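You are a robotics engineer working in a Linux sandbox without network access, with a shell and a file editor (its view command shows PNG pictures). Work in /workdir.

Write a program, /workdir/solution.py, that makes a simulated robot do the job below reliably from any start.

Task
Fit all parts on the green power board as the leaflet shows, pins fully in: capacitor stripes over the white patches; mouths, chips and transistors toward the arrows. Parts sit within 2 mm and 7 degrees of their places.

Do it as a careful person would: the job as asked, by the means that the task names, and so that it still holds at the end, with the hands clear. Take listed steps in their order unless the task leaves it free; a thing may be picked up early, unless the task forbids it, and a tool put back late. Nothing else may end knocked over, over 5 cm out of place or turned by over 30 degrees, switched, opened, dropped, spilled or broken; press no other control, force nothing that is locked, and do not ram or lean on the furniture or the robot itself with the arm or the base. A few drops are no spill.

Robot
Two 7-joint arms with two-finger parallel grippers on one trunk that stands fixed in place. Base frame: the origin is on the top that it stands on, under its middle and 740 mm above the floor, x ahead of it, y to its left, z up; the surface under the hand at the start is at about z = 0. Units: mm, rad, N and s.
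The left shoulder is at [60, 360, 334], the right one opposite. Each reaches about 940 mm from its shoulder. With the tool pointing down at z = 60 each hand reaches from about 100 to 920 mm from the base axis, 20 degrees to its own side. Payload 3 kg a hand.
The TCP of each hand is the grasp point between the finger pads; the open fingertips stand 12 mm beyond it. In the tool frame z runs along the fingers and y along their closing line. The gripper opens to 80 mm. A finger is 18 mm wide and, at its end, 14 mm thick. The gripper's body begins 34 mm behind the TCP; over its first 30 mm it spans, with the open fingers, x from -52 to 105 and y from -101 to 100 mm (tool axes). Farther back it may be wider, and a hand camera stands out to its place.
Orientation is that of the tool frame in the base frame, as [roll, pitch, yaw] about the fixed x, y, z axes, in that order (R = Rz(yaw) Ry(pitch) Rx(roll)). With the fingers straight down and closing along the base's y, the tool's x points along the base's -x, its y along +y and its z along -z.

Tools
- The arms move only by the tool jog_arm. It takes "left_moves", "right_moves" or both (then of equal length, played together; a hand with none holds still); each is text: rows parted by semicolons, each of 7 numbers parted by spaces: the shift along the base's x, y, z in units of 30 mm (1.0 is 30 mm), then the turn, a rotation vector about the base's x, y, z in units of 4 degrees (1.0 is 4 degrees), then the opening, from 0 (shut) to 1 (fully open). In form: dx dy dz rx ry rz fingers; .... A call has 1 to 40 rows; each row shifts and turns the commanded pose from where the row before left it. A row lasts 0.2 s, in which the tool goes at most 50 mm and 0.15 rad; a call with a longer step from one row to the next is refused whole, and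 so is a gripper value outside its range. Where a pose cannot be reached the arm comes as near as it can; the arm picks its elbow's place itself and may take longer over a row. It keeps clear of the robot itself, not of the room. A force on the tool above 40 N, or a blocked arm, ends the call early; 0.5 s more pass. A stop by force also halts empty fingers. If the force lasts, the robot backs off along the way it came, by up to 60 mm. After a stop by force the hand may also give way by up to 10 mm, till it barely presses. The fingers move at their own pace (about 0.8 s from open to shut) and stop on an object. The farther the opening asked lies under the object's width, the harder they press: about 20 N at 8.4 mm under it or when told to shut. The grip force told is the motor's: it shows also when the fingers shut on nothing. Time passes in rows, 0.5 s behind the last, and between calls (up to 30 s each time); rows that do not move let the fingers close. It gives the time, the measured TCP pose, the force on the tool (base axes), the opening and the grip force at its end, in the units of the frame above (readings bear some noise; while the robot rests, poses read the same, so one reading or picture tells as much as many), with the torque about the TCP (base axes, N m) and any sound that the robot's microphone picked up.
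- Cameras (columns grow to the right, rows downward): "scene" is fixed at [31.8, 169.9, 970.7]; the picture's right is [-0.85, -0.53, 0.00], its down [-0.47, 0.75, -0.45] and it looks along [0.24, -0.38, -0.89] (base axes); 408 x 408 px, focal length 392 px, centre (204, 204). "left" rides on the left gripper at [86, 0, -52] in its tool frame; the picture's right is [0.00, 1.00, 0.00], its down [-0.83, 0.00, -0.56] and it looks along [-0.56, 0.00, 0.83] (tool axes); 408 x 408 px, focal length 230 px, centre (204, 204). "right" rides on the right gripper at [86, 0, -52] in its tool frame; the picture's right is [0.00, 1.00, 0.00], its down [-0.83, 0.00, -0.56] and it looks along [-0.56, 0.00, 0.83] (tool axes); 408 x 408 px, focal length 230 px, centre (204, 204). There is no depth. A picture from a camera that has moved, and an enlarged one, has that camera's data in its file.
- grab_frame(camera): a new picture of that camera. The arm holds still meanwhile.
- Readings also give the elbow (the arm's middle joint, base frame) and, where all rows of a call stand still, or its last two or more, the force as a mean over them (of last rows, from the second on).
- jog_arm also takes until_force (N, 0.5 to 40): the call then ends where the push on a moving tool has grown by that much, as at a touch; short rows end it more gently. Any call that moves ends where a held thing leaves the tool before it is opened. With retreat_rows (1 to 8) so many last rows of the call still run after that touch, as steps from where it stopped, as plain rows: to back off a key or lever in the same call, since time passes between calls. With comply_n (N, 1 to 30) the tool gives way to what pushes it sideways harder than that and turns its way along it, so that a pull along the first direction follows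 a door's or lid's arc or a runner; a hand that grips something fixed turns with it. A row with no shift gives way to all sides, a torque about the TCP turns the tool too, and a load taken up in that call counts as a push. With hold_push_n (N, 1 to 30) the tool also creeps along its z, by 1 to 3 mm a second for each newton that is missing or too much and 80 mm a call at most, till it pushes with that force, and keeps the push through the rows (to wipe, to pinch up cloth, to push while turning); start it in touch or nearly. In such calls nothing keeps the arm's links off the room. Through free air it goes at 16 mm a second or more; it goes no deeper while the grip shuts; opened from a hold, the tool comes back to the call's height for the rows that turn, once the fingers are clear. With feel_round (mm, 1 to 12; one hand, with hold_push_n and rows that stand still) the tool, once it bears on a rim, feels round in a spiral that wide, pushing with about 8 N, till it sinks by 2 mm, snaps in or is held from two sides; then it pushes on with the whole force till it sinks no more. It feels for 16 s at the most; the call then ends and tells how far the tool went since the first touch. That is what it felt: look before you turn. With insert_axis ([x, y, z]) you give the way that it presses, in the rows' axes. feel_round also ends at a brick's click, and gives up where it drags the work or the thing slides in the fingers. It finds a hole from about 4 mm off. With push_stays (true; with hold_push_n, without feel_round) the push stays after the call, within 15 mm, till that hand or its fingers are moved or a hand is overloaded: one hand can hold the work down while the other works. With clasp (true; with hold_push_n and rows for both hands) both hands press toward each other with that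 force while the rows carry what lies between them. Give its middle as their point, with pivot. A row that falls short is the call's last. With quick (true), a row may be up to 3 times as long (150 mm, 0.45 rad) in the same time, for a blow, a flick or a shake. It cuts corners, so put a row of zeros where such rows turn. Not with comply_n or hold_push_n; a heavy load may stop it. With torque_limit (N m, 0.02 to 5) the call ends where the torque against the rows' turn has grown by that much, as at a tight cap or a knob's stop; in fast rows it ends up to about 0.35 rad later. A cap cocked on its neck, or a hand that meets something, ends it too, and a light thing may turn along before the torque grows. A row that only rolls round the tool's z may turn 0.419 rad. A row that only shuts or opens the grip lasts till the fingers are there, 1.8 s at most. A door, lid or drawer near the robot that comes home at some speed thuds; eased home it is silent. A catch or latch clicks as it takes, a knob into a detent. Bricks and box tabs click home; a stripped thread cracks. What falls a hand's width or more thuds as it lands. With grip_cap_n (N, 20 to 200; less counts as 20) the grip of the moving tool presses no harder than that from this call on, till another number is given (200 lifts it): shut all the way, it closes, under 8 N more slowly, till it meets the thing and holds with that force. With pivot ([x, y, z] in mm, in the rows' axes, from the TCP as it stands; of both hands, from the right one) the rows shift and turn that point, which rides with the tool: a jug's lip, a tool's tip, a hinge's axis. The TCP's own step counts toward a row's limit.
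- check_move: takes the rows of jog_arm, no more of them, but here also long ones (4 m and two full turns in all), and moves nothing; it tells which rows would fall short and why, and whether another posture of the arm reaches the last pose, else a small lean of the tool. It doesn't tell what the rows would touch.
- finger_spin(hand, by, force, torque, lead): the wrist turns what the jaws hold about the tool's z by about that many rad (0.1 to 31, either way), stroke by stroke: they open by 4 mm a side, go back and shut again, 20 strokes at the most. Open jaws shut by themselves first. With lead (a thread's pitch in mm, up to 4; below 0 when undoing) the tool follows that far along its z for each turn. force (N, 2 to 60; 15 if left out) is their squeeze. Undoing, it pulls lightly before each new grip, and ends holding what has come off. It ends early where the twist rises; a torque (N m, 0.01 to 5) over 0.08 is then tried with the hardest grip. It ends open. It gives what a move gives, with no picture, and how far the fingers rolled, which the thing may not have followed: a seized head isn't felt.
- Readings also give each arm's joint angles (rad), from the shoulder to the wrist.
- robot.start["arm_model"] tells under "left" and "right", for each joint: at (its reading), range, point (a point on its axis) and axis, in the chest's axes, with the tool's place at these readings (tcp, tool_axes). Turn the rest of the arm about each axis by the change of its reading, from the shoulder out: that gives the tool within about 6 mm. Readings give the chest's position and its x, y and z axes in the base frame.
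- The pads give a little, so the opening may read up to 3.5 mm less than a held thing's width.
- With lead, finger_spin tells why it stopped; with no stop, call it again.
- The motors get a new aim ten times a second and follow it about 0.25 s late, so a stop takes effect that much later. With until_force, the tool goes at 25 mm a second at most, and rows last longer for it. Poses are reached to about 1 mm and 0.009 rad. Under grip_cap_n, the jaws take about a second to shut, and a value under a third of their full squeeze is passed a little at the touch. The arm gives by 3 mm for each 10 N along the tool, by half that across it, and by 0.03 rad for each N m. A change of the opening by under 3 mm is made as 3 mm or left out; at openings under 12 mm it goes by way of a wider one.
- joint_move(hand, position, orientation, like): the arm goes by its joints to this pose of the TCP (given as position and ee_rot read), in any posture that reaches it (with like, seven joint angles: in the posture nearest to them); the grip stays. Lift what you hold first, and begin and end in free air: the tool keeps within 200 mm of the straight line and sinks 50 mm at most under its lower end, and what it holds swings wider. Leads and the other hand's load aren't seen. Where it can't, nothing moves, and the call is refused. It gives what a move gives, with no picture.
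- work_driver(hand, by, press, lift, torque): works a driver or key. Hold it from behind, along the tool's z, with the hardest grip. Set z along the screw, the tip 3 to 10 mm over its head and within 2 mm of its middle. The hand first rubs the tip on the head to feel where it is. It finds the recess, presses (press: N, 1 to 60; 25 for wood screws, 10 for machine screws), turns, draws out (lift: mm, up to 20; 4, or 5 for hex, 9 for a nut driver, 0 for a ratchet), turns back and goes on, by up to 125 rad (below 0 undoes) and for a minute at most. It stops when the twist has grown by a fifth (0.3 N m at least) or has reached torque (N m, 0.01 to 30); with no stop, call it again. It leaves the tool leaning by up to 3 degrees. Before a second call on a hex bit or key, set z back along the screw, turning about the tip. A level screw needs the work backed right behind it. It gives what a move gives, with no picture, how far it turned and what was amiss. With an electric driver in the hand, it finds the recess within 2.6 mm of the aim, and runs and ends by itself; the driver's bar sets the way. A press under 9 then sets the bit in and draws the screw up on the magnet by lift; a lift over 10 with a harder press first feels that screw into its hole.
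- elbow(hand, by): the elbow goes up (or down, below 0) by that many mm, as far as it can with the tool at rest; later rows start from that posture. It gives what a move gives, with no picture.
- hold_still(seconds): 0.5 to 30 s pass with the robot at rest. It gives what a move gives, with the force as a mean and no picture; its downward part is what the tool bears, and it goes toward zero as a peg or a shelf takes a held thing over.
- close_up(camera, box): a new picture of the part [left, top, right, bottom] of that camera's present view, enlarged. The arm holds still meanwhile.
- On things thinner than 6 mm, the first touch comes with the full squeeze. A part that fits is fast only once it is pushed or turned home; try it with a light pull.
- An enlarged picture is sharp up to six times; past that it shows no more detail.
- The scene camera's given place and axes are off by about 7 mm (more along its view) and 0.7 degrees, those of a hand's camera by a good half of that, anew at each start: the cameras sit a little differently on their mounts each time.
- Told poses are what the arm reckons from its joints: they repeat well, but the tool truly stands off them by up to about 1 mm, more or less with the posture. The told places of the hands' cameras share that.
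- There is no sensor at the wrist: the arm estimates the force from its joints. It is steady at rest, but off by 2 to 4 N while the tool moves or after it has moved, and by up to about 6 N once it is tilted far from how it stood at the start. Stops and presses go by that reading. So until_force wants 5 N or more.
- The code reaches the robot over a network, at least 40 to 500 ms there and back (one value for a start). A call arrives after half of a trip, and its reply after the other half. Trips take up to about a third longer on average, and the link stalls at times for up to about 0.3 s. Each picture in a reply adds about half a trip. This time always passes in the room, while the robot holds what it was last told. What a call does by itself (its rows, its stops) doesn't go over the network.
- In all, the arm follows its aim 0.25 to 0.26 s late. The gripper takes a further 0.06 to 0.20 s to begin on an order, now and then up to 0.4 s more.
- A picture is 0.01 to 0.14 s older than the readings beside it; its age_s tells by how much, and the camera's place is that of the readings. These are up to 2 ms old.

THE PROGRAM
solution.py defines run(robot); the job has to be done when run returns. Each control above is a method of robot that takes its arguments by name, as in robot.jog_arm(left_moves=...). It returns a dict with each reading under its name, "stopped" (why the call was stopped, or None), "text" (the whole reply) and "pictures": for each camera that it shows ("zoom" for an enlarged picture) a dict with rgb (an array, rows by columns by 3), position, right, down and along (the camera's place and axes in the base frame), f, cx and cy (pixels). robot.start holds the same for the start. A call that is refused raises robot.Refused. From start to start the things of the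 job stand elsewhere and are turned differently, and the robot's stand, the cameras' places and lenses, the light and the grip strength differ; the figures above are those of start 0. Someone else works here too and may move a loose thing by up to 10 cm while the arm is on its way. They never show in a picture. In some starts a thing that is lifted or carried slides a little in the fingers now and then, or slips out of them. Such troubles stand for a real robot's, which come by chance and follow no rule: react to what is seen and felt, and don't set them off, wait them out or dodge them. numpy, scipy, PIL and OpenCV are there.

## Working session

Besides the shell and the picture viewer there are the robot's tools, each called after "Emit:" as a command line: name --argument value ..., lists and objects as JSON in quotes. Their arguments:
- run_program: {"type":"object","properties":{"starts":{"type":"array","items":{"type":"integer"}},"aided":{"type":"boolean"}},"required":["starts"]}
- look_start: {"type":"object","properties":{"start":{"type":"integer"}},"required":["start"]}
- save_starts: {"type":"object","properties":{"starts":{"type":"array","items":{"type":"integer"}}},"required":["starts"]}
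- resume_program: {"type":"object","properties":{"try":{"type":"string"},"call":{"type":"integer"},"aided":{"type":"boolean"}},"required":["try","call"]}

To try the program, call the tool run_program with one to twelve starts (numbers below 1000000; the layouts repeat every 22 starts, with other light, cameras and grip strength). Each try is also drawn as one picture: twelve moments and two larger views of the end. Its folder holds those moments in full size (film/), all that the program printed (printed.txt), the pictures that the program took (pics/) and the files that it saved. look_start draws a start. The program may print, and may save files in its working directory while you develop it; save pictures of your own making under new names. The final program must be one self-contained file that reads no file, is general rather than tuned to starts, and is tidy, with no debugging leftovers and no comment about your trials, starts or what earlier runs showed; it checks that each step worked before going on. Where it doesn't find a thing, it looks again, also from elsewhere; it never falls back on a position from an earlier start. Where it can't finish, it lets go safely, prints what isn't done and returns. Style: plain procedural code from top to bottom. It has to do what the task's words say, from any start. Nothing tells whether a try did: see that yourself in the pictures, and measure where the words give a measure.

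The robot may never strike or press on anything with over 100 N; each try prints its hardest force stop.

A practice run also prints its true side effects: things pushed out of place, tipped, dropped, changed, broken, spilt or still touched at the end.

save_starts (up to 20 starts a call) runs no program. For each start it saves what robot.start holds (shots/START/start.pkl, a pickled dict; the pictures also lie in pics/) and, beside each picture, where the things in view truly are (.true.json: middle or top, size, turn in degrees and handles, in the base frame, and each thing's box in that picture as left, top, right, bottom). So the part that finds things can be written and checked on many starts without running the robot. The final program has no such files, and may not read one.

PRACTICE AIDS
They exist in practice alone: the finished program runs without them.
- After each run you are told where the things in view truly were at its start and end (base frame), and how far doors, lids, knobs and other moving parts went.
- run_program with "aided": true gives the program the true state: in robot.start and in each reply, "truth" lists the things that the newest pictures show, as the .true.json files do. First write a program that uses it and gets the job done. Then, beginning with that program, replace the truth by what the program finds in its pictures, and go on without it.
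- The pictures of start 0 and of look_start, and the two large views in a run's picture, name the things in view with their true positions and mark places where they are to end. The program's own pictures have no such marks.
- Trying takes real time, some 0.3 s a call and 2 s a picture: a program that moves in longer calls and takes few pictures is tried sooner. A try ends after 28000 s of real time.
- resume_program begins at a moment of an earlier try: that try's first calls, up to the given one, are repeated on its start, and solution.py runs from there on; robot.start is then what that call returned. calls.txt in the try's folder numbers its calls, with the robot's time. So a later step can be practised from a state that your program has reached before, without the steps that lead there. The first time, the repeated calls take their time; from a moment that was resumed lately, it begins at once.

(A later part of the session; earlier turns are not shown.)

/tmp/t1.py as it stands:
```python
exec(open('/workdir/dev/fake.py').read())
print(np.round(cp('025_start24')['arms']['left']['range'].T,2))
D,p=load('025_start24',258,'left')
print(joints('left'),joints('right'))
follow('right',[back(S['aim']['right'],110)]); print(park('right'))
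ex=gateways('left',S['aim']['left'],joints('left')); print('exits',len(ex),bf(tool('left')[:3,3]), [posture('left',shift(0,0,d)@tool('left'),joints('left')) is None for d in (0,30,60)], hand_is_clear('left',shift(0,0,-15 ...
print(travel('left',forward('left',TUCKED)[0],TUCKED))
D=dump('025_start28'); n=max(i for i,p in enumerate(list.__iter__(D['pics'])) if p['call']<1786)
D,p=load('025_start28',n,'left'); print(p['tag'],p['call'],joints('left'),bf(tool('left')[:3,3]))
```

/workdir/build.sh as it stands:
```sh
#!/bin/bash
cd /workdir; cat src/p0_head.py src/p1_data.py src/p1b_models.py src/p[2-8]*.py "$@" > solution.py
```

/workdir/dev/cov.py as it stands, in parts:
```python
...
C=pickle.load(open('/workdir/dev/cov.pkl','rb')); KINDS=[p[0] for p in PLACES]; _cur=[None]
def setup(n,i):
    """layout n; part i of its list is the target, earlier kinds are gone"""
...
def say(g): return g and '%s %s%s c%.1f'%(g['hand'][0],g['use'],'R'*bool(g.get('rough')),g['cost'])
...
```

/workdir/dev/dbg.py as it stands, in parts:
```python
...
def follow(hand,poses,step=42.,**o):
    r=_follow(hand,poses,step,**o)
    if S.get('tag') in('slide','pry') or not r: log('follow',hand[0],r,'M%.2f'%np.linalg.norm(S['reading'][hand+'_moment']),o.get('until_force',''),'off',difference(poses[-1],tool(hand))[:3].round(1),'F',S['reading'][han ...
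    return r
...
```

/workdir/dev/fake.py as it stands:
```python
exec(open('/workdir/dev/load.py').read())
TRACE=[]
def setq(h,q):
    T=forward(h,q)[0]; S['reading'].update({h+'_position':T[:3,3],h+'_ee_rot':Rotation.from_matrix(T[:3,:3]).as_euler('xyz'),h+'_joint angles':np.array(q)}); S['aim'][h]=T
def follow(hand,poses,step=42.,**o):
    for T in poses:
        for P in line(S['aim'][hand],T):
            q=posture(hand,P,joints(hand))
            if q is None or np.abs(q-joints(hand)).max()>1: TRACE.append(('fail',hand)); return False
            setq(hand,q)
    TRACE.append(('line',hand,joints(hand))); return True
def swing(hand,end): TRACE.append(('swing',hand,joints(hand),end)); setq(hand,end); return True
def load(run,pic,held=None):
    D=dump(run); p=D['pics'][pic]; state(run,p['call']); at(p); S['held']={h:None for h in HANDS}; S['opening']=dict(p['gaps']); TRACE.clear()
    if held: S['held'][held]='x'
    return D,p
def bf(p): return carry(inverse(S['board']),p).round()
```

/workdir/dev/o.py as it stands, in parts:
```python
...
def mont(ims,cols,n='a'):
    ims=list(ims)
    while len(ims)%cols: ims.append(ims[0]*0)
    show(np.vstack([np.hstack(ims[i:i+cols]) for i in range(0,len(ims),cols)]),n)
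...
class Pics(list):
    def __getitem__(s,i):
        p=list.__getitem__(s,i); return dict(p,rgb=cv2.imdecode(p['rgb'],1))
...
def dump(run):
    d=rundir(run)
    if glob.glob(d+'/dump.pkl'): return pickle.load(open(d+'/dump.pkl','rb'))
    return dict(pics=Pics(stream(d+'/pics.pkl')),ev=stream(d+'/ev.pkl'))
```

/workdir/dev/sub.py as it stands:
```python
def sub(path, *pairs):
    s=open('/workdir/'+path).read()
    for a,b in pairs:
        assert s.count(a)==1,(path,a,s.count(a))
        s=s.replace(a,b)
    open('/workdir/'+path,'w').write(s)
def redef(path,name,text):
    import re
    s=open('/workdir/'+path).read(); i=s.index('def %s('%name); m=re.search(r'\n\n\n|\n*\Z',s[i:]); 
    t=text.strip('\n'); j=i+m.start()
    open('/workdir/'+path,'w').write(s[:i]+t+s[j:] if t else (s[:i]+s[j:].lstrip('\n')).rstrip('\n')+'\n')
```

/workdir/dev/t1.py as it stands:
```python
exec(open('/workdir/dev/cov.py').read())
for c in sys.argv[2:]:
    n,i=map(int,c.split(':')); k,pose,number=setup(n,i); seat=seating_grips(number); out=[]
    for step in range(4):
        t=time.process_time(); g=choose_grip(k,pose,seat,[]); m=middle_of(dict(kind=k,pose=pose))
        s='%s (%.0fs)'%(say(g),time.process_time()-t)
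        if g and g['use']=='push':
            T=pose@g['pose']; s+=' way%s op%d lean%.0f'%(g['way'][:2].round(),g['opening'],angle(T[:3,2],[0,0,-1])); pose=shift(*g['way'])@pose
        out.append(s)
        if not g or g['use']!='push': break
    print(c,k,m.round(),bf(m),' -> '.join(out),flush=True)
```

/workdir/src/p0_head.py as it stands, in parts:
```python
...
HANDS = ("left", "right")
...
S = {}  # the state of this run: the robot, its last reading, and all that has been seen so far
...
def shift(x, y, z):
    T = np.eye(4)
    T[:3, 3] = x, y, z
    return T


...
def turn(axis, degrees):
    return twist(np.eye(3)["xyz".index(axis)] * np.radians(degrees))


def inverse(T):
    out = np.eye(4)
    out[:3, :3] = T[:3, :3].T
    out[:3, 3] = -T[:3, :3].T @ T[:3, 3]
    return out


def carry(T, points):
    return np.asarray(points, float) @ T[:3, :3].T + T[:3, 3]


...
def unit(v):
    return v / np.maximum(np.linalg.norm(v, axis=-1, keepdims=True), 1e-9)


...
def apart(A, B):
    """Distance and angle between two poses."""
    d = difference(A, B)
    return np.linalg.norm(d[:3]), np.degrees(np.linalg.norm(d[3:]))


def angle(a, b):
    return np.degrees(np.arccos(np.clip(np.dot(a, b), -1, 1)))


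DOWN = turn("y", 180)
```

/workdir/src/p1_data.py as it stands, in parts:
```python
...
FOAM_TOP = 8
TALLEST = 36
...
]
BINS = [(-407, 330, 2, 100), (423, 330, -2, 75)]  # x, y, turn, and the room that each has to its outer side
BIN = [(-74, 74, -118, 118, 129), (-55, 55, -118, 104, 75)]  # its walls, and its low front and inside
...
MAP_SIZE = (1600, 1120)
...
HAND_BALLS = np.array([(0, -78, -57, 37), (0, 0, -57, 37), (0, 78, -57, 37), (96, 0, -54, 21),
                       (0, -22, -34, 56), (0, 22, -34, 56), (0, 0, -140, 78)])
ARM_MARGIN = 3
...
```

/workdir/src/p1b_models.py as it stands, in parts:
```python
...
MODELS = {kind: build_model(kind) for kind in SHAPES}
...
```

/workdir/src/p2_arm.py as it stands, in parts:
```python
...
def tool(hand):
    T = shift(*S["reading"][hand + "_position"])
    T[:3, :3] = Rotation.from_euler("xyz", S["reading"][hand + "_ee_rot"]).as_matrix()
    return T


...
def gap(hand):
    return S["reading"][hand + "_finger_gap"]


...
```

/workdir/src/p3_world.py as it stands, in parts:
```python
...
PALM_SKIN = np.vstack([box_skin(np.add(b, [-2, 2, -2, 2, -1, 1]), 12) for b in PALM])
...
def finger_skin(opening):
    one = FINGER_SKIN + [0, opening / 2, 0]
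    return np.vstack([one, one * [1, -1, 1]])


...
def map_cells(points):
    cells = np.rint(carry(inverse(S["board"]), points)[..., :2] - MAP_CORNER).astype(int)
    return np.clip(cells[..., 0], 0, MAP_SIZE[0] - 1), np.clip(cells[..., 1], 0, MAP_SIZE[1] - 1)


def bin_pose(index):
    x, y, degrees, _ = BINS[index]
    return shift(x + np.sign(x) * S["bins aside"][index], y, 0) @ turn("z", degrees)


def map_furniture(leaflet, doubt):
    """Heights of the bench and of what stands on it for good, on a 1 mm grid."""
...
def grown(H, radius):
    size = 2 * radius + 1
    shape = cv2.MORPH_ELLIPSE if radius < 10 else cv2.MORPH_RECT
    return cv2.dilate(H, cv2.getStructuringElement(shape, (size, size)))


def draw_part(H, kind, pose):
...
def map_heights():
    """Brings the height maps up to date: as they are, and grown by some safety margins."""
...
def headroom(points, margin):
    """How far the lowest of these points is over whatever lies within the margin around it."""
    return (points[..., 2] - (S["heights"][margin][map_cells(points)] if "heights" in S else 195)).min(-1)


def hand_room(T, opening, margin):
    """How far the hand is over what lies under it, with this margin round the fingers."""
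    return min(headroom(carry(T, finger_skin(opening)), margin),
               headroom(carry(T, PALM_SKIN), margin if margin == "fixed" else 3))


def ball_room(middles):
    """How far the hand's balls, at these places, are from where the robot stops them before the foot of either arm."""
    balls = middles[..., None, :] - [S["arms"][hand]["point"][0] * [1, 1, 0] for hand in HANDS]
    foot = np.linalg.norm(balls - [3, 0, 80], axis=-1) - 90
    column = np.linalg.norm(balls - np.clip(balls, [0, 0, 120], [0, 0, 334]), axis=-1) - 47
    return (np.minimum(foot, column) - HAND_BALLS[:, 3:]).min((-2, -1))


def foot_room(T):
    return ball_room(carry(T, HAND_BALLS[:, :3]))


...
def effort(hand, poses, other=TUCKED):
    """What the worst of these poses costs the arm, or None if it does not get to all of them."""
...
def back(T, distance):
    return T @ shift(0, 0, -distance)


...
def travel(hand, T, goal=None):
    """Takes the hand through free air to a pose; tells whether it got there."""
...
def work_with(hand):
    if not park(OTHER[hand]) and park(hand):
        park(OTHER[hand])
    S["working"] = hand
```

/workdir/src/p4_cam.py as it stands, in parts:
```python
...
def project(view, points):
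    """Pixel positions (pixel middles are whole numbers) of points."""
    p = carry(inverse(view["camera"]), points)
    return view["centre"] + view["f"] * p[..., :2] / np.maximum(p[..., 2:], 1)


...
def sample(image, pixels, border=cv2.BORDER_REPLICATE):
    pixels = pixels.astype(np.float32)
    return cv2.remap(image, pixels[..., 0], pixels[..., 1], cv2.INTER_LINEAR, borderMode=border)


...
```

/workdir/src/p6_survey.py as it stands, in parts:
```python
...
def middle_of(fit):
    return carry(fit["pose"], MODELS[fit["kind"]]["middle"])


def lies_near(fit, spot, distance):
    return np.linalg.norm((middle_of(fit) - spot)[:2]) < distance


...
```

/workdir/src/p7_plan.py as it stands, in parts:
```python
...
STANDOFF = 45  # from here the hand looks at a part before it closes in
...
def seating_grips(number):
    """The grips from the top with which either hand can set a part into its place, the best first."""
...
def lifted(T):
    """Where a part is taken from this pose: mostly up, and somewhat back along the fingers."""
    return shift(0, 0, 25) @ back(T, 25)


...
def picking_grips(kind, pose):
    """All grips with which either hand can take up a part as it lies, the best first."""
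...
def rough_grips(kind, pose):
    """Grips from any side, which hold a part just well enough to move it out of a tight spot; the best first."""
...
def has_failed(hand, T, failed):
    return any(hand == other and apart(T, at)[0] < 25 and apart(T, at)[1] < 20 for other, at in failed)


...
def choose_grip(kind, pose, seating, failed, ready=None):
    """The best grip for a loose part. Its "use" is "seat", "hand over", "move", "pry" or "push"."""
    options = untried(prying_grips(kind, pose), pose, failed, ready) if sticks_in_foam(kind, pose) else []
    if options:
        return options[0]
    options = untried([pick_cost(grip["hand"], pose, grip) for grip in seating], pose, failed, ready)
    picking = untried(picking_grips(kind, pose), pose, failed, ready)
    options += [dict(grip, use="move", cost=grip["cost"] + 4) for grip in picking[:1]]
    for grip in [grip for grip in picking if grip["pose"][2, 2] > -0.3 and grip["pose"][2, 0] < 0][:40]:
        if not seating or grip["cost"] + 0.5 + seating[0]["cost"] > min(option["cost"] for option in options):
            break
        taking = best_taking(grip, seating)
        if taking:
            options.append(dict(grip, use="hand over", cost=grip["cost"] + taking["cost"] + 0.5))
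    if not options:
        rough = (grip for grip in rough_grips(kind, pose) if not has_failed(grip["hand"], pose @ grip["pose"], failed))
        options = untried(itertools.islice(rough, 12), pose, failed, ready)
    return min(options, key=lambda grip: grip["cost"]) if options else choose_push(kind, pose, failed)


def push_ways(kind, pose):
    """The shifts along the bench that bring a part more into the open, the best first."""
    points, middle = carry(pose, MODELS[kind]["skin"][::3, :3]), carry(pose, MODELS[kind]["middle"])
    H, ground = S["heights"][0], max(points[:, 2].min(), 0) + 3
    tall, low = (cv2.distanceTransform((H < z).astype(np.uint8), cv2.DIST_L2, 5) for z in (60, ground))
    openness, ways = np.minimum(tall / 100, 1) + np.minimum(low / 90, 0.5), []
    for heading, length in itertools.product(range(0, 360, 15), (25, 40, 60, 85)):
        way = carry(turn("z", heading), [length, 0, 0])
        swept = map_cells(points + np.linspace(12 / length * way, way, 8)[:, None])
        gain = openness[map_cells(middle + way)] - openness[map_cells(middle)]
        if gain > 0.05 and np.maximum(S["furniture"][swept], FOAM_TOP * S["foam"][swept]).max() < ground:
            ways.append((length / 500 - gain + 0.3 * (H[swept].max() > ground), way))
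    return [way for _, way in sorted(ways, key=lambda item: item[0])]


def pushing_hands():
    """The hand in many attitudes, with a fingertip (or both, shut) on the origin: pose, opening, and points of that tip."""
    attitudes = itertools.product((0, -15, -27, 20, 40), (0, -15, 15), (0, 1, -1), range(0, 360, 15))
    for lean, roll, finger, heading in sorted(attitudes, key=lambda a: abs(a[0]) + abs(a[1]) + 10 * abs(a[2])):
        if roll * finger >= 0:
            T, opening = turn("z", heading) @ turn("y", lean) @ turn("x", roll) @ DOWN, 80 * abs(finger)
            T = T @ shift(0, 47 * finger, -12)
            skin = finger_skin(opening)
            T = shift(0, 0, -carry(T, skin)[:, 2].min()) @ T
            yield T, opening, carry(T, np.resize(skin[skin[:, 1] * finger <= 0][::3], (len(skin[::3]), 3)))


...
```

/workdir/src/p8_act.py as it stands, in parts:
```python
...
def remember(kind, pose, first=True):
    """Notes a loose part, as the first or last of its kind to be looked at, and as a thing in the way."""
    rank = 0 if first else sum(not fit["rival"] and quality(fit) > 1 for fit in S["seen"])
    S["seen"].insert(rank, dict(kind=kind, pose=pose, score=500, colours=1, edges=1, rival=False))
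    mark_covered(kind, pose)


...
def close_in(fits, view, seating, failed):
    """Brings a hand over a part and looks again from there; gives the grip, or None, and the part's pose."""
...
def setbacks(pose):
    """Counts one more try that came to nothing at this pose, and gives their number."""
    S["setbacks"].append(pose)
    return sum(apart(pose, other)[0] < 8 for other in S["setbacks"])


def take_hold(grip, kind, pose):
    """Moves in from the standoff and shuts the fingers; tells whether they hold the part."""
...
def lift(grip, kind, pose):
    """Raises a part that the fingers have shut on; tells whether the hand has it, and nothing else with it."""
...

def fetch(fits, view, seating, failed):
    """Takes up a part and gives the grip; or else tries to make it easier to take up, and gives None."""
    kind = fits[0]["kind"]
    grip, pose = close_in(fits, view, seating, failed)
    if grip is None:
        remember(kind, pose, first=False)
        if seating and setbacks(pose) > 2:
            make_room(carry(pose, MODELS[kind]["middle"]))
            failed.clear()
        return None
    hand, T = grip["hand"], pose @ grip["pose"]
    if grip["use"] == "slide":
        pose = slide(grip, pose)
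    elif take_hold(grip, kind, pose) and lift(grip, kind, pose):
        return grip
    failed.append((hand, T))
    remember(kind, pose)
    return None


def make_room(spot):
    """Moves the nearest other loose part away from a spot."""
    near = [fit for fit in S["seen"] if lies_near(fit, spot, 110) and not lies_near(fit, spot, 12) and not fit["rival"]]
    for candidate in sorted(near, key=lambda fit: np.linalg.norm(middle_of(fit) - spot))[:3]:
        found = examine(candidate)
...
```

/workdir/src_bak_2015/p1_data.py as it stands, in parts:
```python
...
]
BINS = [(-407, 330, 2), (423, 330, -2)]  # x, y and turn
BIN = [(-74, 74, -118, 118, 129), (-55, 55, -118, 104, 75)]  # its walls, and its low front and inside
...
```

```bash
cd /workdir; cat > dev/t2.py <<'EOF'
exec(open('/workdir/dev/cov.py').read())
n,i=map(int,sys.argv[2].split(':')); kind,pose,number=setup(n,i)
print(S['arms']['right']['point'][0],S['arms']['right']['range'])
points, middle = carry(pose, MODELS[kind]["corners"]), carry(pose, MODELS[kind]["middle"])
ground=0
poses, openings, tips = map(np.array, zip(*pushing_hands()))
skins = np.array([carry(T, np.vstack([finger_skin(opening)[::7], PALM_SKIN[::9]])) for T, opening in zip(poses, openings)])
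balls = np.array([carry(T, HAND_BALLS[:, :3]) for T in poses])
ahead= tips[..., 2] < points[:, 2].max() - ground + 2
for way in push_ways(kind,pose):
    along = unit(way); behind = np.where(ahead, tips @ along, 0).max(1) + ((middle - points) @ along).max() + 3; o=[]
    for aside in (0,11,-11):
        starts = np.r_[middle[:2], ground + 1.6] + aside * np.cross([0, 0, 1], along) - behind[:, None] * along
        stroke, fit = way + 5 * along, np.arange(len(poses))
        for k in (1,0,.5): fit = fit[ball_room(balls[fit] + (starts[fit] + k * stroke)[:, None]) > ARM_MARGIN + 1]
        a=len(fit)
        for k in (1,0,.5): fit = fit[headroom(skins[fit] + (starts[fit] + k * stroke)[:, None], 1) > 1]
        b=len(fit); c=d=0
        for i in fit:
            T = shift(*starts[i]) @ poses[i]; path = [back(T, STANDOFF), T] + [shift(*k * stroke) @ T for k in (0.33, 0.67, 1)]; path.append(lifted(path[-1]))
            if min(hand_room(P, openings[i], 1) for P in path) > 1:
                c+=1; d+=any(effort(h,path) is not None for h in HANDS)
        o.append((a,b,c,d))
    if any(x[0] for x in o): print(way[:2].round(),o)
EOF
export OMP_NUM_THREADS=1; (timeout 550 python3 dev/t2.py x 19:4 > /tmp/a.txt 2>&1 &  timeout 550 python3 dev/t2.py x 11:4 > /tmp/b.txt 2>&1; wait); cat /tmp/a.txt /tmp/b.txt | cut -c1-150; cat dev/cv.py; python3 dev/cv.py 19:4 11:4 0:12 9:11 1:9 18:1
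```

```text
[  60.04 -359.98  334.1 ] [[-2.86  2.86]
 [-1.73  1.73]
 [-2.86  2.86]
 [ 0.1   3.04]
 [-2.86  2.86]
 [-0.58  3.12]
 [-3.65  2.08]]
[-74. -43.] [(0, 0, 0, 0), (2, 2, 2, 0), (0, 0, 0, 0)]
[-52. -30.] [(0, 0, 0, 0), (2, 2, 2, 0), (0, 0, 0, 0)]
[-82. -22.] [(0, 0, 0, 0), (2, 1, 1, 0), (0, 0, 0, 0)]
[-35. -20.] [(0, 0, 0, 0), (2, 2, 2, 0), (0, 0, 0, 0)]
[60.  0.] [(0, 0, 0, 0), (0, 0, 0, 0), (2, 1, 1, 0)]
[-58. -16.] [(0, 0, 0, 0), (2, 1, 1, 0), (0, 0, 0, 0)]
[40.  0.] [(0, 0, 0, 0), (0, 0, 0, 0), (2, 1, 1, 0)]
[-22. -13.] [(0, 0, 0, 0), (2, 2, 2, 0), (0, 0, 0, 0)]
[58. 16.] [(0, 0, 0, 0), (0, 0, 0, 0), (2, 1, 1, 0)]
[-39. -10.] [(0, 0, 0, 0), (2, 1, 1, 0), (0, 0, 0, 0)]
[85.  0.] [(0, 0, 0, 0), (0, 0, 0, 0), (2, 1, 0, 0)]
[25.  0.] [(0, 0, 0, 0), (0, 0, 0, 0), (2, 2, 2, 0)]
[-24.  -6.] [(0, 0, 0, 0), (3, 2, 2, 0), (0, 0, 0, 0)]
[39. 10.] [(0, 0, 0, 0), (0, 0, 0, 0), (3, 2, 2, 0)]
[82. 22.] [(0, 0, 0, 0), (0, 0, 0, 0), (2, 1, 0, 0)]
[-60.   0.] [(0, 0, 0, 0), (2, 1, 1, 0), (0, 0, 0, 0)]
[  60.14 -359.88  334.2 ] [[-2.86  2.86]
 [-1.73  1.73]
 [-2.86  2.86]
 [ 0.1   3.04]
 [-2.86  2.86]
 [-0.58  3.12]
 [-3.65  2.08]]
[ 0. 85.] [(57, 0, 0, 0), (15, 1, 0, 0), (113, 0, 0, 0)]
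[ 0. 60.] [(57, 0, 0, 0), (15, 1, 0, 0), (115, 0, 0, 0)]
[16. 58.] [(44, 1, 0, 0), (10, 0, 0, 0), (103, 0, 0, 0)]
[10. 39.] [(44, 0, 0, 0), (10, 0, 0, 0), (104, 0, 0, 0)]
[ 0. 40.] [(58, 0, 0, 0), (16, 1, 0, 0), (120, 0, 0, 0)]
[20. 35.] [(22, 0, 0, 0), (4, 0, 0, 0), (59, 0, 0, 0)]
[22. 82.] [(45, 1, 0, 0), (10, 0, 0, 0), (104, 0, 0, 0)]
[28. 28.] [(7, 0, 0, 0), (2, 0, 0, 0), (25, 0, 0, 0)]
[30. 52.] [(22, 0, 0, 0), (4, 0, 0, 0), (59, 0, 0, 0)]
[35. 20.] [(2, 0, 0, 0), (0, 0, 0, 0), (7, 0, 0, 0)]
[13. 22.] [(22, 0, 0, 0), (4, 0, 0, 0), (59, 0, 0, 0)]
[ 6. 24.] [(43, 0, 0, 0), (10, 0, 0, 0), (103, 0, 0, 0)]
[-22.  82.] [(44, 0, 0, 0), (13, 0, 0, 0), (101, 0, 0, 0)]
[18. 18.] [(7, 0, 0, 0), (2, 0, 0, 0), (25, 0, 0, 0)]
[ 0. 25.] [(63, 0, 0, 0), (16, 0, 0, 0), (126, 0, 0, 0)]
[-10.  39.] [(61, 0, 0, 0), (19, 0, 0, 0), (126, 0, 0, 0)]
[22. 12.] [(2, 0, 0, 0), (0, 0, 0, 0), (7, 0, 0, 0)]
[-16.  58.] [(49, 0, 0, 0), (13, 0, 0, 0), (106, 0, 0, 0)]
[-6. 24.] [(74, 0, 0, 0), (24, 0, 0, 0), (137, 0, 0, 0)]
[-12.  22.] [(77, 0, 0, 0), (27, 0, 0, 0), (138, 0, 0, 0)]
[-22. -82.] [(26, 0, 0, 0), (80, 0, 0, 0), (3, 0, 0, 0)]
[-20.  35.] [(47, 0, 0, 0), (12, 0, 0, 0), (105, 0, 0, 0)]
[-18.  18.] [(73, 0, 0, 0), (29, 0, 0, 0), (127, 0, 0, 0)]
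[-16. -58.] [(38, 1, 0, 0), (92, 0, 0, 0), (7, 0, 0, 0)]
[-30.  52.] [(24, 0, 0, 0), (4, 0, 0, 0), (72, 0, 0, 0)]
[-22.  12.] [(63, 0, 0, 0), (36, 0, 0, 0), (111, 1, 0, 0)]
[-42.  74.] [(13, 0, 0, 0), (2, 0, 0, 0), (54, 0, 0, 0)]
[ 30. -52.] [(27, 0, 0, 0), (77, 0, 0, 0), (7, 0, 0, 0)]
[ 42. -42.] [(9, 0, 0, 0), (32, 0, 0, 0), (2, 0, 0, 0)]
[ -0. -85.] [(57, 0, 0, 0), (110, 0, 0, 0), (16, 1, 0, 0)]
[ 16. -58.] [(52, 0, 0, 0), (110, 0, 0, 0), (14, 0, 0, 0)]
[24.  6.] [(0, 0, 0, 0), (0, 0, 0, 0), (1, 0, 0, 0)]
[ -0. -60.] [(56, 1, 0, 0), (113, 0, 0, 0), (17, 1, 0, 0)]
[ 35. -20.] [(4, 0, 0, 0), (12, 1, 0, 0), (0, 0, 0, 0)]
[ 28. -28.] [(9, 0, 0, 0), (32, 0, 0, 0), (2, 0, 0, 0)]
[24. -6.] [(0, 0, 0, 0), (3, 0, 0, 0), (0, 0, 0, 0)]
[ 10. -39.] [(52, 0, 0, 0), (111, 0, 0, 0), (13, 0, 0, 0)]
import sys; A=sys.argv[1:]; sys.argv=sys.argv[:1]
exec(open('/workdir/dev/cov.py').read())
L=pickle.load(open('/workdir/dev/layouts.pkl','rb')); ims=[]
for a in A:
    n,i=map(int,a.split(':')); k,pose,_=setup(n,i); D=dump(L[n]['run']); c=middle_of(dict(kind=k,pose=pose)); b=carry(inverse(S['board']),c)
    xs,ys=np.meshgrid(b[0]+np.arange(-80,80,.8),b[1]-np.arange(-80,80,.8)); P=carry(S['board'],np.stack([xs,ys,0*xs+8],-1)); best=(1e9,None)
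    for j in range(min(len(D['pics']),60)):
        p=list.__getitem__(D['pics'],j)
        if p['tag'] not in('scan','examine') or p['call']>cps(L[n]['run'])[0]+(100 if n>10 else 0): continue
        px=project(p,c); d=np.linalg.norm((c-p['camera'][:3,3])[:2])+3*max(0,90-min(px.min(),408-px.max()))
        if d<best[0]: best=d,j
    p=D['pics'][best[1]]; im=np.ascontiguousarray(sample(p['rgb'],project(p,P),cv2.BORDER_CONSTANT)); im=(255*(im/255)**.7).astype(np.uint8); H=S['heights'][0][map_cells(P)]
    for z,col in ((3,(0,255,0)),(15,(255,255,0)),(50,(255,0,255))): cv2.drawContours(im,cv2.findContours((H>z).astype(np.uint8),cv2.RETR_LIST,cv2.CHAIN_APPROX_NONE)[0],-1,col,1)
    q=carry(inverse(S['board'])@pose,MODELS[k]['corners']); cv2.polylines(im,[cv2.convexHull(np.rint(np.c_[q[:,0]-b[0]+80,b[1]-q[:,1]+80]/.8).astype(np.int32))],True,(0,255,255),1)
    cv2.putText(im,'%s %s z%.0f t%.0f'%(a,k[:7],c[2],angle(pose[:3,2],[0,0,1])),(2,12),0,.45,(255,255,255)); ims.append(im)
mont(ims,7)
```

View /workdir/v/a.png

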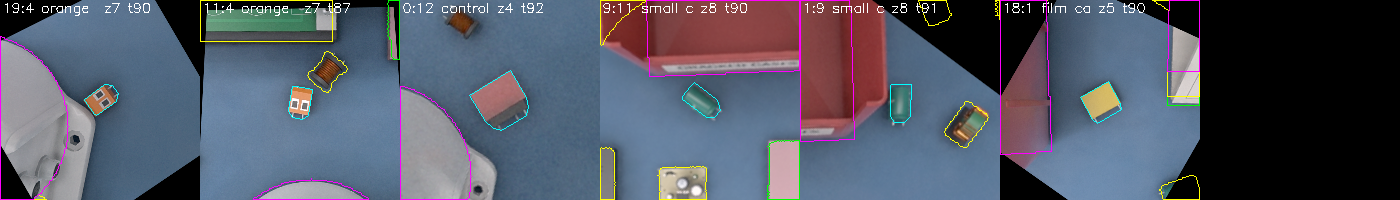

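```bash
cd /workdir; cat > dev/t3.py <<'EOF'
exec(open('/workdir/dev/cov.py').read())
kind,pose,number=setup(19,4); S['clutter'][:]=0; S['foam'][:]=0; map_heights()
base=S['arms']['right']['point'][0]*[1,1,0]
rng=np.random.default_rng(0); 
for bearing in (-78,):
  for r in (96,100,104,108,112):
    p=base+carry(turn('z',bearing),[r,0,1.6]); ok=[]; n1=0; why=[0,0]
    for lean,roll,finger,heading in itertools.product(range(-30,61,10),range(-50,51,10),(0,1,-1),range(0,360,15)):
        if roll*finger<0: continue
        op=80*abs(finger); T=turn("z", heading+bearing) @ turn("y", lean) @ turn("x", roll) @ DOWN@shift(0,47*finger,-12)
        T=shift(*p)@shift(0,0,-carry(T,finger_skin(op)[::5])[:,2].min())@T
        if foot_room(T)<3 or hand_room(T,op,1)<.9: continue
        n1+=1
        for h in HANDS:
            if effort(h,[T]) is not None: ok.append((h[0],lean,roll,finger,heading,round(foot_room(T))))
    print(bearing,r,n1,len(ok),sorted(ok,key=lambda a:-a[-1])[:14],flush=True)
EOF
OMP_NUM_THREADS=1 python3 dev/t3.py x
```

```text
-78 96 0 0 []
-78 100 0 0 []
-78 104 4 1 [('r', 50, 10, 1, 330, 4)]
-78 108 11 10 [('r', 50, -10, -1, 15, 8), ('r', 50, -10, -1, 30, 8), ('r', 50, 10, 1, 330, 8), ('r', 50, 10, 1, 345, 8), ('r', 50, -10, -1, 0, 6), ('r', 50, 10, 1, 315, 6), ('r', 40, 0, -1, 30, 5), ('r', 50, 10, 1, 0, 5), ('r', 40, 0, 1, 315, 4), ('r', 40, 0, 1, 330, 4)]
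-78 112 16 15 [('r', 50, -10, -1, 15, 12), ('r', 50, -10, -1, 30, 12), ('r', 50, 10, 1, 330, 12), ('r', 50, 10, 1, 345, 11), ('r', 50, -10, -1, 0, 10), ('r', 50, 10, 1, 315, 10), ('r', 50, 10, 1, 0, 9), ('r', 40, 0, 1, 315, 8), ('r', 40, 0, 1, 330, 8), ('r', 40, 0, -1, 30, 8), ('r', 50, -10, -1, 45, 7), ('r', 40, -10, -1, 30, 5), ('r', 40, 0, -1, 15, 5), ('r', 40, 0, -1, 45, 5)]
```

```bash
cd /workdir; cat > /tmp/ed2.py <<'EOF'
import sys; sys.path.insert(0,'/workdir/dev')
from sub import *
sub('src/p7_plan.py',('(0, -15, -27, 20, 40), (0, -15, 15), (0, 1, -1)','(0, -15, -27, 20, 40, 46, 52), (0, -10, 10), (0, 1, -1)'))
redef('src/p7_plan.py','choose_push','''
def pushes(kind, pose, failed):
    """For each way out of a tight spot, if there is one: where a fingertip can stand behind the part to shove it."""
    points, middle = carry(pose, MODELS[kind]["corners"]), carry(pose, MODELS[kind]["middle"])
    ground = FOAM_TOP * (points[:, 2].min() > FOAM_TOP / 2)
    poses, openings, tips = map(np.array, zip(*pushing_hands()))
    skins = np.array([carry(T, np.vstack([finger_skin(opening)[::7], PALM_SKIN[::9]])) for T, opening in zip(poses, openings)])
    balls = np.array([carry(T, HAND_BALLS[:, :3]) for T in poses])
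    hands = sorted(HANDS, key=lambda hand: np.linalg.norm(S["arms"][hand]["point"][0] - middle))
    for way in push_ways(kind, pose):
        along, found = unit(way), None
        stroke = way + 4 * along
        behind = np.where(tips[..., 2] < points[:, 2].max() - ground + 2, tips @ along, 0).max(1) + ((middle - points) @ along).max() + 3
        for aside in (0, 6, -6, 11, -11):
            starts = np.r_[middle[:2], ground + 1.6] + aside * np.cross([0, 0, 1], along) - behind[:, None] * along
            clear = np.arange(len(poses))
            for k in (1, 0, 0.5):
                clear = clear[ball_room(balls[clear] + (starts[clear] + k * stroke)[:, None]) > ARM_MARGIN]
                clear = clear[headroom(skins[clear] + (starts[clear] + k * stroke)[:, None], 1) > 1]
            for i, hand in itertools.product(clear[:40], hands):
                T = shift(*starts[i]) @ poses[i]
                path = [T, back(T, STANDOFF)] + [shift(*k * stroke) @ T for k in (0.2, 0.4, 0.7, 1)] + [lifted(shift(*stroke) @ T)]
                if not (found or has_failed(hand, T, failed) or min(hand_room(P, openings[i], 1) for P in path) < 1 or effort(hand, path) is None):
                    found = dict(pose=inverse(pose) @ T, hand=hand, use="push", way=way, stroke=stroke, width=0, opening=openings[i], cost=9)
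            if found:
                yield found
                break


def choose_push(kind, pose, failed):
    """Of the first pushes, that after which the part is easiest to take."""
    def outcome(push):
        there = shift(*push["way"]) @ pose
        return next(itertools.chain(picking_grips(kind, there), rough_grips(kind, there)), dict(cost=99))["cost"]

    return min(itertools.islice(pushes(kind, pose, failed), 8), key=outcome, default=None)


def bin_in_the_way(spot):
    """The number of a bin, not yet moved, that hems in this spot against the leaflet, or None."""
    x, y, _ = carry(inverse(S["board"]), spot)
    index = int(x > 0)
    return index if y > 195 and 60 < abs(BINS[index][0]) - abs(x) < 230 and S["bins aside"][index] < 20 else None
''')
sub('src/p7_plan.py',('''    return min(options, key=lambda grip: grip["cost"]) if options else choose_push(kind, pose, failed)''',
'''    if options or bin_in_the_way(pose[:3, 3]) is not None:
        return min(options, key=lambda grip: grip["cost"], default=None)
    return choose_push(kind, pose, failed)'''))
redef('src/p8_act.py','slide','''
def push(grip, pose):
    """Sets a fingertip down behind a part and shoves it out of a tight spot; gives where it should lie now."""
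    hand, T = grip["hand"], pose @ grip["pose"]
    if follow(hand, [T], step=5, until_force=9):
        follow(hand, [shift(*grip["stroke"]) @ T], step=4, until_force=14)
        pose = shift(*(tool(hand) - T)[:2, 3], 0) @ pose
    T = shift(*-2 * unit(grip["way"])) @ S["aim"][hand]
    follow(hand, [T, lifted(T)], step=10)
    return pose


def shift_bin(index, goal):
    """Slides a bin by its inner wall till it stands this far to the outside of its place."""
    side, options = np.sign(BINS[index][0]), []
    wall, way = S["board"] @ bin_pose(index), S["board"][:3, 0] * side * (goal - S["bins aside"][index])
    for hand, heading, lean, y in itertools.product(HANDS, (90, 270), (0, -20, 20, 35), (-20, -60)):
        T = wall @ shift(-72 * side, y, 117) @ turn("z", heading) @ turn("y", lean) @ DOWN
        poses = [back(T, 70), T, shift(*way) @ T, back(shift(*way) @ T, 70)]
        work = effort(hand, poses) if all(headroom(carry(P, PALM_SKIN), 6) > 4 for P in poses) else None
        if work is not None:
            options.append((work + abs(lean) / 40 - y / 100, hand, T))
    for _, hand, T in sorted(options, key=lambda option: option[0])[:3]:
        work_with(hand)
        if not travel(hand, back(T, 70)):
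            continue
        set_fingers(hand, 44)
        if follow(hand, [T], step=5, until_force=10):
            set_fingers(hand, 0)
            if gap(hand) > 0.8:
                follow(hand, [shift(*way) @ T], step=5, until_force=15)
                S["bins aside"][index] += side * (tool(hand) - T)[:3, 3] @ S["board"][:3, 0]
            set_fingers(hand, 44)
        follow(hand, [back(S["aim"][hand], 70)], step=20)
        map_furniture(S["leaflet"], 5)
        if abs(S["bins aside"][index] - goal) < 15 or apart(wall, S["board"] @ bin_pose(index))[0] > 5:
            break
''')
redef('src/p8_act.py','fetch','''
def fetch(fits, view, seating, failed):
    """Takes up a part and gives the grip; or else tries to make it easier to take up, and gives None."""
    kind = fits[0]["kind"]
    grip, pose = close_in(fits, view, seating, failed)
    if grip is None:
        remember(kind, pose, first=False)
        index = bin_in_the_way(pose[:3, 3])
        if seating and setbacks(pose) > 1:
            if index is None:
                make_room(carry(pose, MODELS[kind]["middle"]))
            else:
                shift_bin(index, BINS[index][3])
            failed.clear()
        return None
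    hand, T = grip["hand"], pose @ grip["pose"]
    if grip["use"] == "push":
        pose = push(grip, pose)
    elif take_hold(grip, kind, pose) and lift(grip, kind, pose):
        return grip
    failed.append((hand, T))
    remember(kind, pose)
    return None
''')
EOF
python3 /tmp/ed2.py
cat > dev/t4.py <<'EOF'
exec(open('/workdir/dev/cov.py').read())
def set_fingers(h,o): S['opening'][h]=o; S['reading'][h+'_finger_gap']=max(o,3)
for c in sys.argv[2:]:
    n,i=map(int,c.split(':')); out=[]
    for goal in (45,70,100):
        _cur[0]=None; k,pose,number=setup(n,i); seat=seating_grips(number); S['leaflet']=C[n]['leaflet']; ix=bin_in_the_way(pose[:3,3])
        if ix is None: out.append('nobin'); break
        old=S['clutter'].copy(); shift_bin(ix,min(goal,BINS[ix][3])); S['clutter']=old; map_heights(); g=choose_grip(k,pose,seat,[]); out.append('%d: %s'%(S['bins aside'][ix],say(g)))
        shift_bin(ix,0); out[-1]+=' back%d'%S['bins aside'][ix]
    print(c,k,bf(pose[:3,3]),' | '.join(out),flush=True)
for n in range(22):
    out=[]
    for ix in (0,1):
        _cur[0]=None; setup(n,0); S['leaflet']=C[n]['leaflet']; shift_bin(ix,BINS[ix][3]); a=S['bins aside'][ix]; shift_bin(ix,0); out.append((round(a),round(S['bins aside'][ix])))
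    print(n,out,end='; ',flush=True)
EOF
export OMP_NUM_THREADS=1; (timeout 550 python3 dev/t1.py x 0:12 14:12 19:4 11:4 9:11 14:16 10:1 > /tmp/a.txt 2>&1 &  timeout 550 python3 dev/t4.py x 1:9 1:11 12:15 17:0 18:1 4:7 8:11 17:2 > /tmp/b.txt 2>&1; wait); cat /tmp/a.txt /tmp/b.txt
```

```text
0:12 control card [  78. -532.    4.] [ 195. -242.    4.] r push c9.0 (8s) way[-43. -74.] op80 lean40 -> r moveR c6.7 (1s)
14:12 control card [  98. -540.    4.] [ 303. -222.    4.] r push c9.0 (7s) way[-22. -82.] op80 lean53 -> r moveR c5.4 (1s)
19:4 orange terminal [   7. -503.    7.] [ 316. -263.    7.] r push c9.0 (7s) way[-74. -43.] op80 lean53 -> r move c8.0 (0s)
11:4 orange terminal [ 198. -351.    7.] [ 114. -122.    7.] None (2s)
9:11 small capacitor [504. 523.   8.] [-460.  183.    8.] l push c9.0 (6s) way[-6. 24.] op80 lean29 -> None (5s)
14:16 large capacitor [ 506. -606.   12.] [369. 186.  12.] r push c9.0 (4s) way[-13. -22.] op80 lean41 -> r move c5.0 (1s)
10:1 film capacitor [ 125. -176.    5.] [ -61. -195.    5.] l push c9.0 (5s) way[-30.  52.] op80 lean0 -> l hand over c2.7 (0s)
1:9 small capacitor [-293.  233.    8.] 44: l moveR c3.5 back0 | 69: l moveR c3.3 back0 | 100: l move c4.2 back0
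1:11 small capacitor [-261.  311.    8.] 44: l moveR c3.6 back0 | 69: l moveR c3.5 back0 | 100: l moveR c3.5 back0
12:15 large capacitor [-291.  264.   12.] 44: l moveR c3.2 back0 | 69: l move c4.2 back0 | 100: l move c4.2 back0
17:0 relay [-263.  290.   -0.] 45: l seat c1.6 back0 | 70: l seat c1.6 back0 | 100: l seat c1.6 back0
18:1 film capacitor [-285.  247.    5.] 44: l moveR c4.0 back0 | 69: l moveR c4.0 back0 | 100: l moveR c3.9 back0
4:7 drum inductor [246. 285.   8.] 45: r moveR c3.9 back0 | 70: r move c4.7 back0 | 75: r move c4.7 back0
8:11 small capacitor [-259.  245.    8.] 44: r hand over c1.4 back0 | 69: r hand over c1.4 back0 | 99: r hand over c1.4 back0
17:2 film capacitor [-286.  229.    5.] 45: l move c4.4 back0 | 70: l hand over c1.8 back0 | 100: l hand over c1.7 back0
0 [(0, 0), (75, 0)]; 1 [(100, 0), (75, 0)]; 2 [(100, 0), (75, 0)]; 3 [(100, 0), (75, 0)]; 4 [(100, 0), (75, 0)]; 5 [(100, 0), (75, 0)]; 6 [(100, 0), (75, 0)]; 7 [(100, 0), (75, 0)]; 8 [(100, 0), (75, 0)]; 9 [(100, 0), (75, 0)]; 10 [(100, 0), (75, 0)]; 11 [(100, 0), (75, 0)]; 12 [(100, 0), (75, 0)]; 13 [(100, 0), (75, 0)]; 14 [(100, 0), (75, 0)]; 15 [(100, 0), (75, 0)]; 16 [(100, 0), (75, 0)]; 17 [(100, 0), (75, 0)]; 18 [(100, 0), (75, 0)]; 19 [(100, 0), (75, 0)]; 20 [(100, 0), (75, 0)]; 21 [(100, 0), (75, 0)]; 
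```

```bash
cd /workdir; cat > /tmp/ed3.py <<'EOF'
import sys; sys.path.insert(0,'/workdir/dev')
from sub import *
sub('src/p7_plan.py',('(0, -10, 10), (0, 1, -1)','(0, -10, 10, -20, 20), (0, 1, -1)'),('gain > 0.05 and','gain > -0.02 and'),('failed), 8), key=outcome','failed), 12), key=outcome'))
sub('src/p1_data.py',('BINS = [(-407, 330, 2, 100), (423, 330, -2, 75)]  # x, y, turn, and the room that each has to its outer side','BINS = [(-407, 330, 2), (423, 330, -2)]  # x, y and turn'))
sub('src/p3_world.py',('x, y, degrees, _ = BINS[index]','x, y, degrees = BINS[index]'))
sub('src/p8_act.py',('shift_bin(index, BINS[index][3])','shift_bin(index, 44)'))
EOF
python3 /tmp/ed3.py
cat > dev/t5.py <<'EOF'
exec(open('/workdir/dev/cov.py').read())
k,pose,number=setup(11,4); m=middle_of(dict(kind=k,pose=pose))
near=sorted(range(len(C[11]['parts'])),key=lambda j:np.linalg.norm(middle_of(C[11]['parts'][j])-m))[1:4]
for j in near:
    p=C[11]['parts'][j]; print(j,p['kind'],bf(middle_of(p)))
j=near[0]; p=C[11]['parts'][j]; foot=np.zeros(MAP_SIZE,np.float32); draw_part(foot,p['kind'],shift(0,0,5)@p['pose']); old=S['clutter'].copy()
S['clutter'][grown(foot,3)>0]=0; S['seen']=[f for f in S['seen'] if not lies_near(f,middle_of(p),5)]; map_heights()
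print('without',say(choose_grip(k,pose,seating_grips(number),[])))
foot[:]=0; draw_part(foot,k,shift(0,0,5)@pose); S['clutter'][grown(foot,2)>0]=TALLEST; S['seen'].append(dict(kind=k,pose=pose)); map_heights()
print('neighbour',say(choose_grip(p['kind'],p['pose'],[],[])))
EOF
export OMP_NUM_THREADS=1; (timeout 550 python3 dev/t1.py x 0:12 14:12 19:4 11:4 9:11 14:16 10:1 > /tmp/a.txt 2>&1 &  timeout 550 python3 dev/t5.py x > /tmp/b.txt 2>&1; wait); cat /tmp/a.txt /tmp/b.txt
```

```text
0:12 control card [  78. -532.    4.] [ 195. -242.    4.] r push c9.0 (11s) way[-43. -74.] op80 lean40 -> r moveR c6.7 (1s)
14:12 control card [  98. -540.    4.] [ 303. -222.    4.] r push c9.0 (10s) way[-22. -82.] op80 lean53 -> r moveR c5.4 (1s)
19:4 orange terminal [   7. -503.    7.] [ 316. -263.    7.] r push c9.0 (10s) way[-74. -43.] op80 lean53 -> r move c8.0 (0s)
11:4 orange terminal [ 174. -345.    7.] [ 108. -146.    7.] l push c9.0 (3s) way[-24.   6.] op80 lean18 -> None (2s)
9:11 small capacitor [492. 519.   8.] [-457.  171.    8.] l push c9.0 (8s) way[-6. 24.] op0 lean28 -> l push c9.0 (11s) way[ -0. -25.] op80 lean25 -> l push c9.0 (11s) way[-12.  22.] op80 lean33 -> l push c9.0 (20s) way[-20. -35.] op80 lean25
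14:16 large capacitor [ 506. -606.   12.] [369. 186.  12.] r push c9.0 (4s) way[-13. -22.] op80 lean33 -> r move c5.0 (1s)
10:1 film capacitor [ 125. -176.    5.] [ -61. -195.    5.] l push c9.0 (9s) way[-30.  52.] op80 lean0 -> l hand over c2.7 (0s)
6 drum inductor [136. -99.   8.]
2 film capacitor [  15. -174.    5.]
17 heat sink [ 230. -206.    6.]
without l moveR c5.7
neighbour l moveR c6.4
```

```bash
cd /workdir; cat > dev/t6.py <<'EOF'
exec(open('/workdir/dev/cov.py').read())
n,i=map(int,sys.argv[2].split(':')); kind,pose,number=setup(n,i); R=S['board'][:3,:3].T
print([tuple((R@w)[:2].round().astype(int).tolist()) for w in push_ways(kind,pose)])
for p in pushes(kind,pose,[]):
    there=shift(*p['way'])@pose; T=pose@p['pose']
    print((R@p['way'])[:2].round(),p['opening'],round(angle(T[:3,2],[0,0,-1])),next(itertools.chain(picking_grips(kind, there), rough_grips(kind, there)), dict(cost=99))["cost"])
c=middle_of(dict(kind=kind,pose=pose)); b=bf(c)
xs,ys=np.meshgrid(b[0]+np.arange(-200,200,1),b[1]-np.arange(-200,200,1)); H=S['heights'][0][map_cells(carry(S['board'],np.stack([xs,ys,0*xs],-1)))]
im=cv2.applyColorMap(np.clip(np.sqrt(H)*20,0,255).astype(np.uint8),cv2.COLORMAP_JET); cv2.circle(im,(200,200),8,(255,255,255),1)
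D=dump(pickle.load(open('/workdir/dev/layouts.pkl','rb'))[n]['run']); best=(1e9,None)
for j in range(min(len(D['pics']),40)):
    p=list.__getitem__(D['pics'],j); d=np.linalg.norm((c-p['camera'][:3,3])[:2])
    if d<best[0] and p['camera'][2,3]>300: best=d,j
p=D['pics'][best[1]]; ph=sample(p['rgb'],project(p,carry(S['board'],np.stack([xs,ys,0*xs+8],-1))),cv2.BORDER_CONSTANT).astype(np.uint8)
cv2.imwrite('v/a.png',np.hstack([im,ph[...,::-1]]))
EOF
OMP_NUM_THREADS=1 python3 dev/t6.py x 9:11
```

```text
[(30, -52), (18, -18), (20, -35), (13, -22), (7, -24), (-85, 0), (28, -28), (-18, -18), (-12, -22), (0, -25), (-6, -24), (22, -82), (10, -39), (-35, -20), (-28, -28), (22, -12), (-42, -43), (0, -40), (-20, -35), (-10, -39), (-22, -13), (-52, -30), (35, -20), (-82, -22), (39, -10), (-42, -74), (24, -6), (-58, -16), (-39, -10), (-22, -82), (0, -85), (-24, -7), (16, -58), (-60, -60), (58, -15), (-60, 0), (25, 0), (0, -60), (40, 0), (60, 0), (-15, -58), (85, 0), (-30, -52), (-74, -43)]
[-24.  -7.] 0 28 99
```

View /workdir/v/a.png

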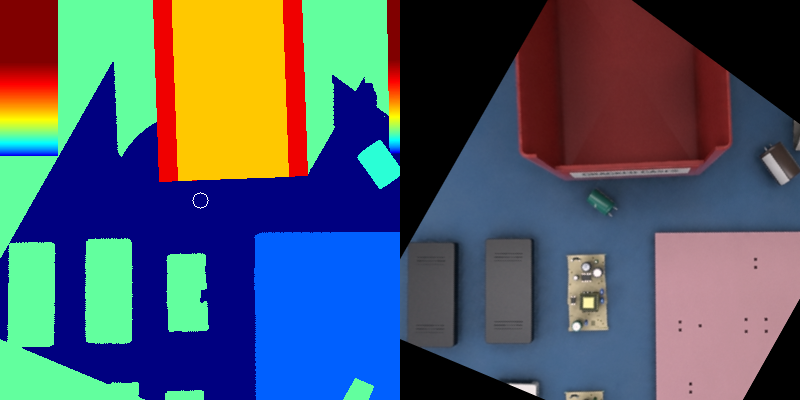

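```bash
cd /workdir; python3 - <<'EOF'
import json,glob,collections
d=collections.defaultdict(set)
for f in glob.glob('shots/*/pics/*.true.json')+glob.glob('shots/*/*.true.json'):
    j=json.load(open(f)); j=j if isinstance(j,list) else j.get('things',[])
    for x in j: d[x['name']].add((tuple(x.get('size',())),tuple(x.get('foot_top_z',()))))
for k,v in d.items(): print(k,len(v),sorted(v,key=lambda a:-(a[1] or (0,0))[1])[:2])
EOF
grep -n "TALLEST" src/*.py | cut -c1-170
```

```text
fuse holder 4 [((32.0, 12.0, 22.0), (4.0, 26.0)), ((32.0, 12.0, 22.0), (3.0, 25.0))]
yellow film capacitor 3 [((26.0, 11.0, 24.0), (8.0, 19.0)), ((26.0, 11.0, 24.0), (0.0, 14.0))]
blue relay 4 [((29.0, 13.0, 26.0), (4.0, 30.0)), ((29.0, 13.0, 26.0), (3.0, 29.0))]
green terminal 3 [((24.0, 13.0, 24.0), (4.0, 29.0)), ((24.0, 13.0, 24.0), (4.0, 28.0))]
orange terminal 3 [((16.0, 13.0, 24.0), (3.0, 28.0)), ((16.0, 13.0, 24.0), (-1.0, 25.0))]
drum inductor 7 [((18.0, 18.0, 26.0), (4.0, 30.0)), ((18.0, 18.0, 26.0), (-4.0, 28.0))]
small capacitor 9 [((16.0, 16.0, 30.0), (4.0, 34.0)), ((16.0, 16.0, 30.0), (4.0, 33.0))]
ring choke 3 [((28.0, 18.0, 33.0), (2.0, 37.0)), ((28.0, 18.0, 33.0), (3.0, 37.0))]
large transformer 4 [((36.0, 34.0, 35.0), (2.0, 39.0)), ((36.0, 34.0, 35.0), (3.0, 39.0))]
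red control card 5 [((38.0, 10.0, 38.0), (-1.0, 41.0)), ((38.0, 10.0, 38.0), (-4.0, 24.0))]
large capacitor 10 [((25.0, 25.0, 40.0), (4.0, 45.0)), ((25.0, 25.0, 40.0), (-5.0, 44.0))]
heat sink 2 [((34.0, 13.0, 40.0), (0.0, 23.0)), ((34.0, 13.0, 40.0), (0.0, 13.0))]
src/p1_data.py:6:TALLEST = 36
src/p3_world.py:61:    S["clutter"] = (np.where(unseen, TALLEST, S.get("clutter", 0)) * (H == 0)).astype(np.uint8)
src/p3_world.py:91:    H = np.maximum(fixed, np.where((S["clutter"] == TALLEST) & (known > 0), known, ground + S["clutter"]))
src/p6_survey.py:67:    S["clutter"][i[seen], j[seen]] = TALLEST * sample(things, pixels)[seen]
src/p8_act.py:24:    S["clutter"][(footprint > 0) & (S["furniture"] == 0)] = TALLEST
```

```bash
cd /workdir; cat > dev/t7.py <<'EOF'
exec(open('/workdir/dev/cov.py').read())
n=9; setup(n,11); D=dump(pickle.load(open('/workdir/dev/layouts.pkl','rb'))[n]['run'])
b=[-500,30]; c=carry(S['board'],[*b,0]); ps=[]
for j in range(min(len(D['pics']),30)):
    p=list.__getitem__(D['pics'],j); d=np.linalg.norm((c-p['camera'][:3,3])[:2])
    if p['camera'][2,3]>300: ps.append((d,j))
ps=[D['pics'][j] for _,j in sorted(ps)[:2]]; print([p['camera'][:3,3].round() for p in ps])
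xs,ys=np.meshgrid(b[0]+np.arange(-130,130,1),b[1]-np.arange(-130,130,1)); ims=[]
for z in (2,8,12,16,20,26):
    a=[sample(p['rgb'],project(p,carry(S['board'],np.stack([xs,ys,0*xs+z],-1))),cv2.BORDER_CONSTANT).astype(float).mean(2) for p in ps]
    im=(255*(np.dstack([a[0],a[1],a[1]])/255)**.6).astype(np.uint8); cv2.putText(im,str(z),(2,14),0,.5,(255,255,255)); ims.append(cv2.resize(im,None,fx=1.5,fy=1.5))
mont(ims,3)
EOF
OMP_NUM_THREADS=1 python3 dev/t7.py x
```

```text
[array([471., 452., 399.]), array([160., 453., 400.])]
```

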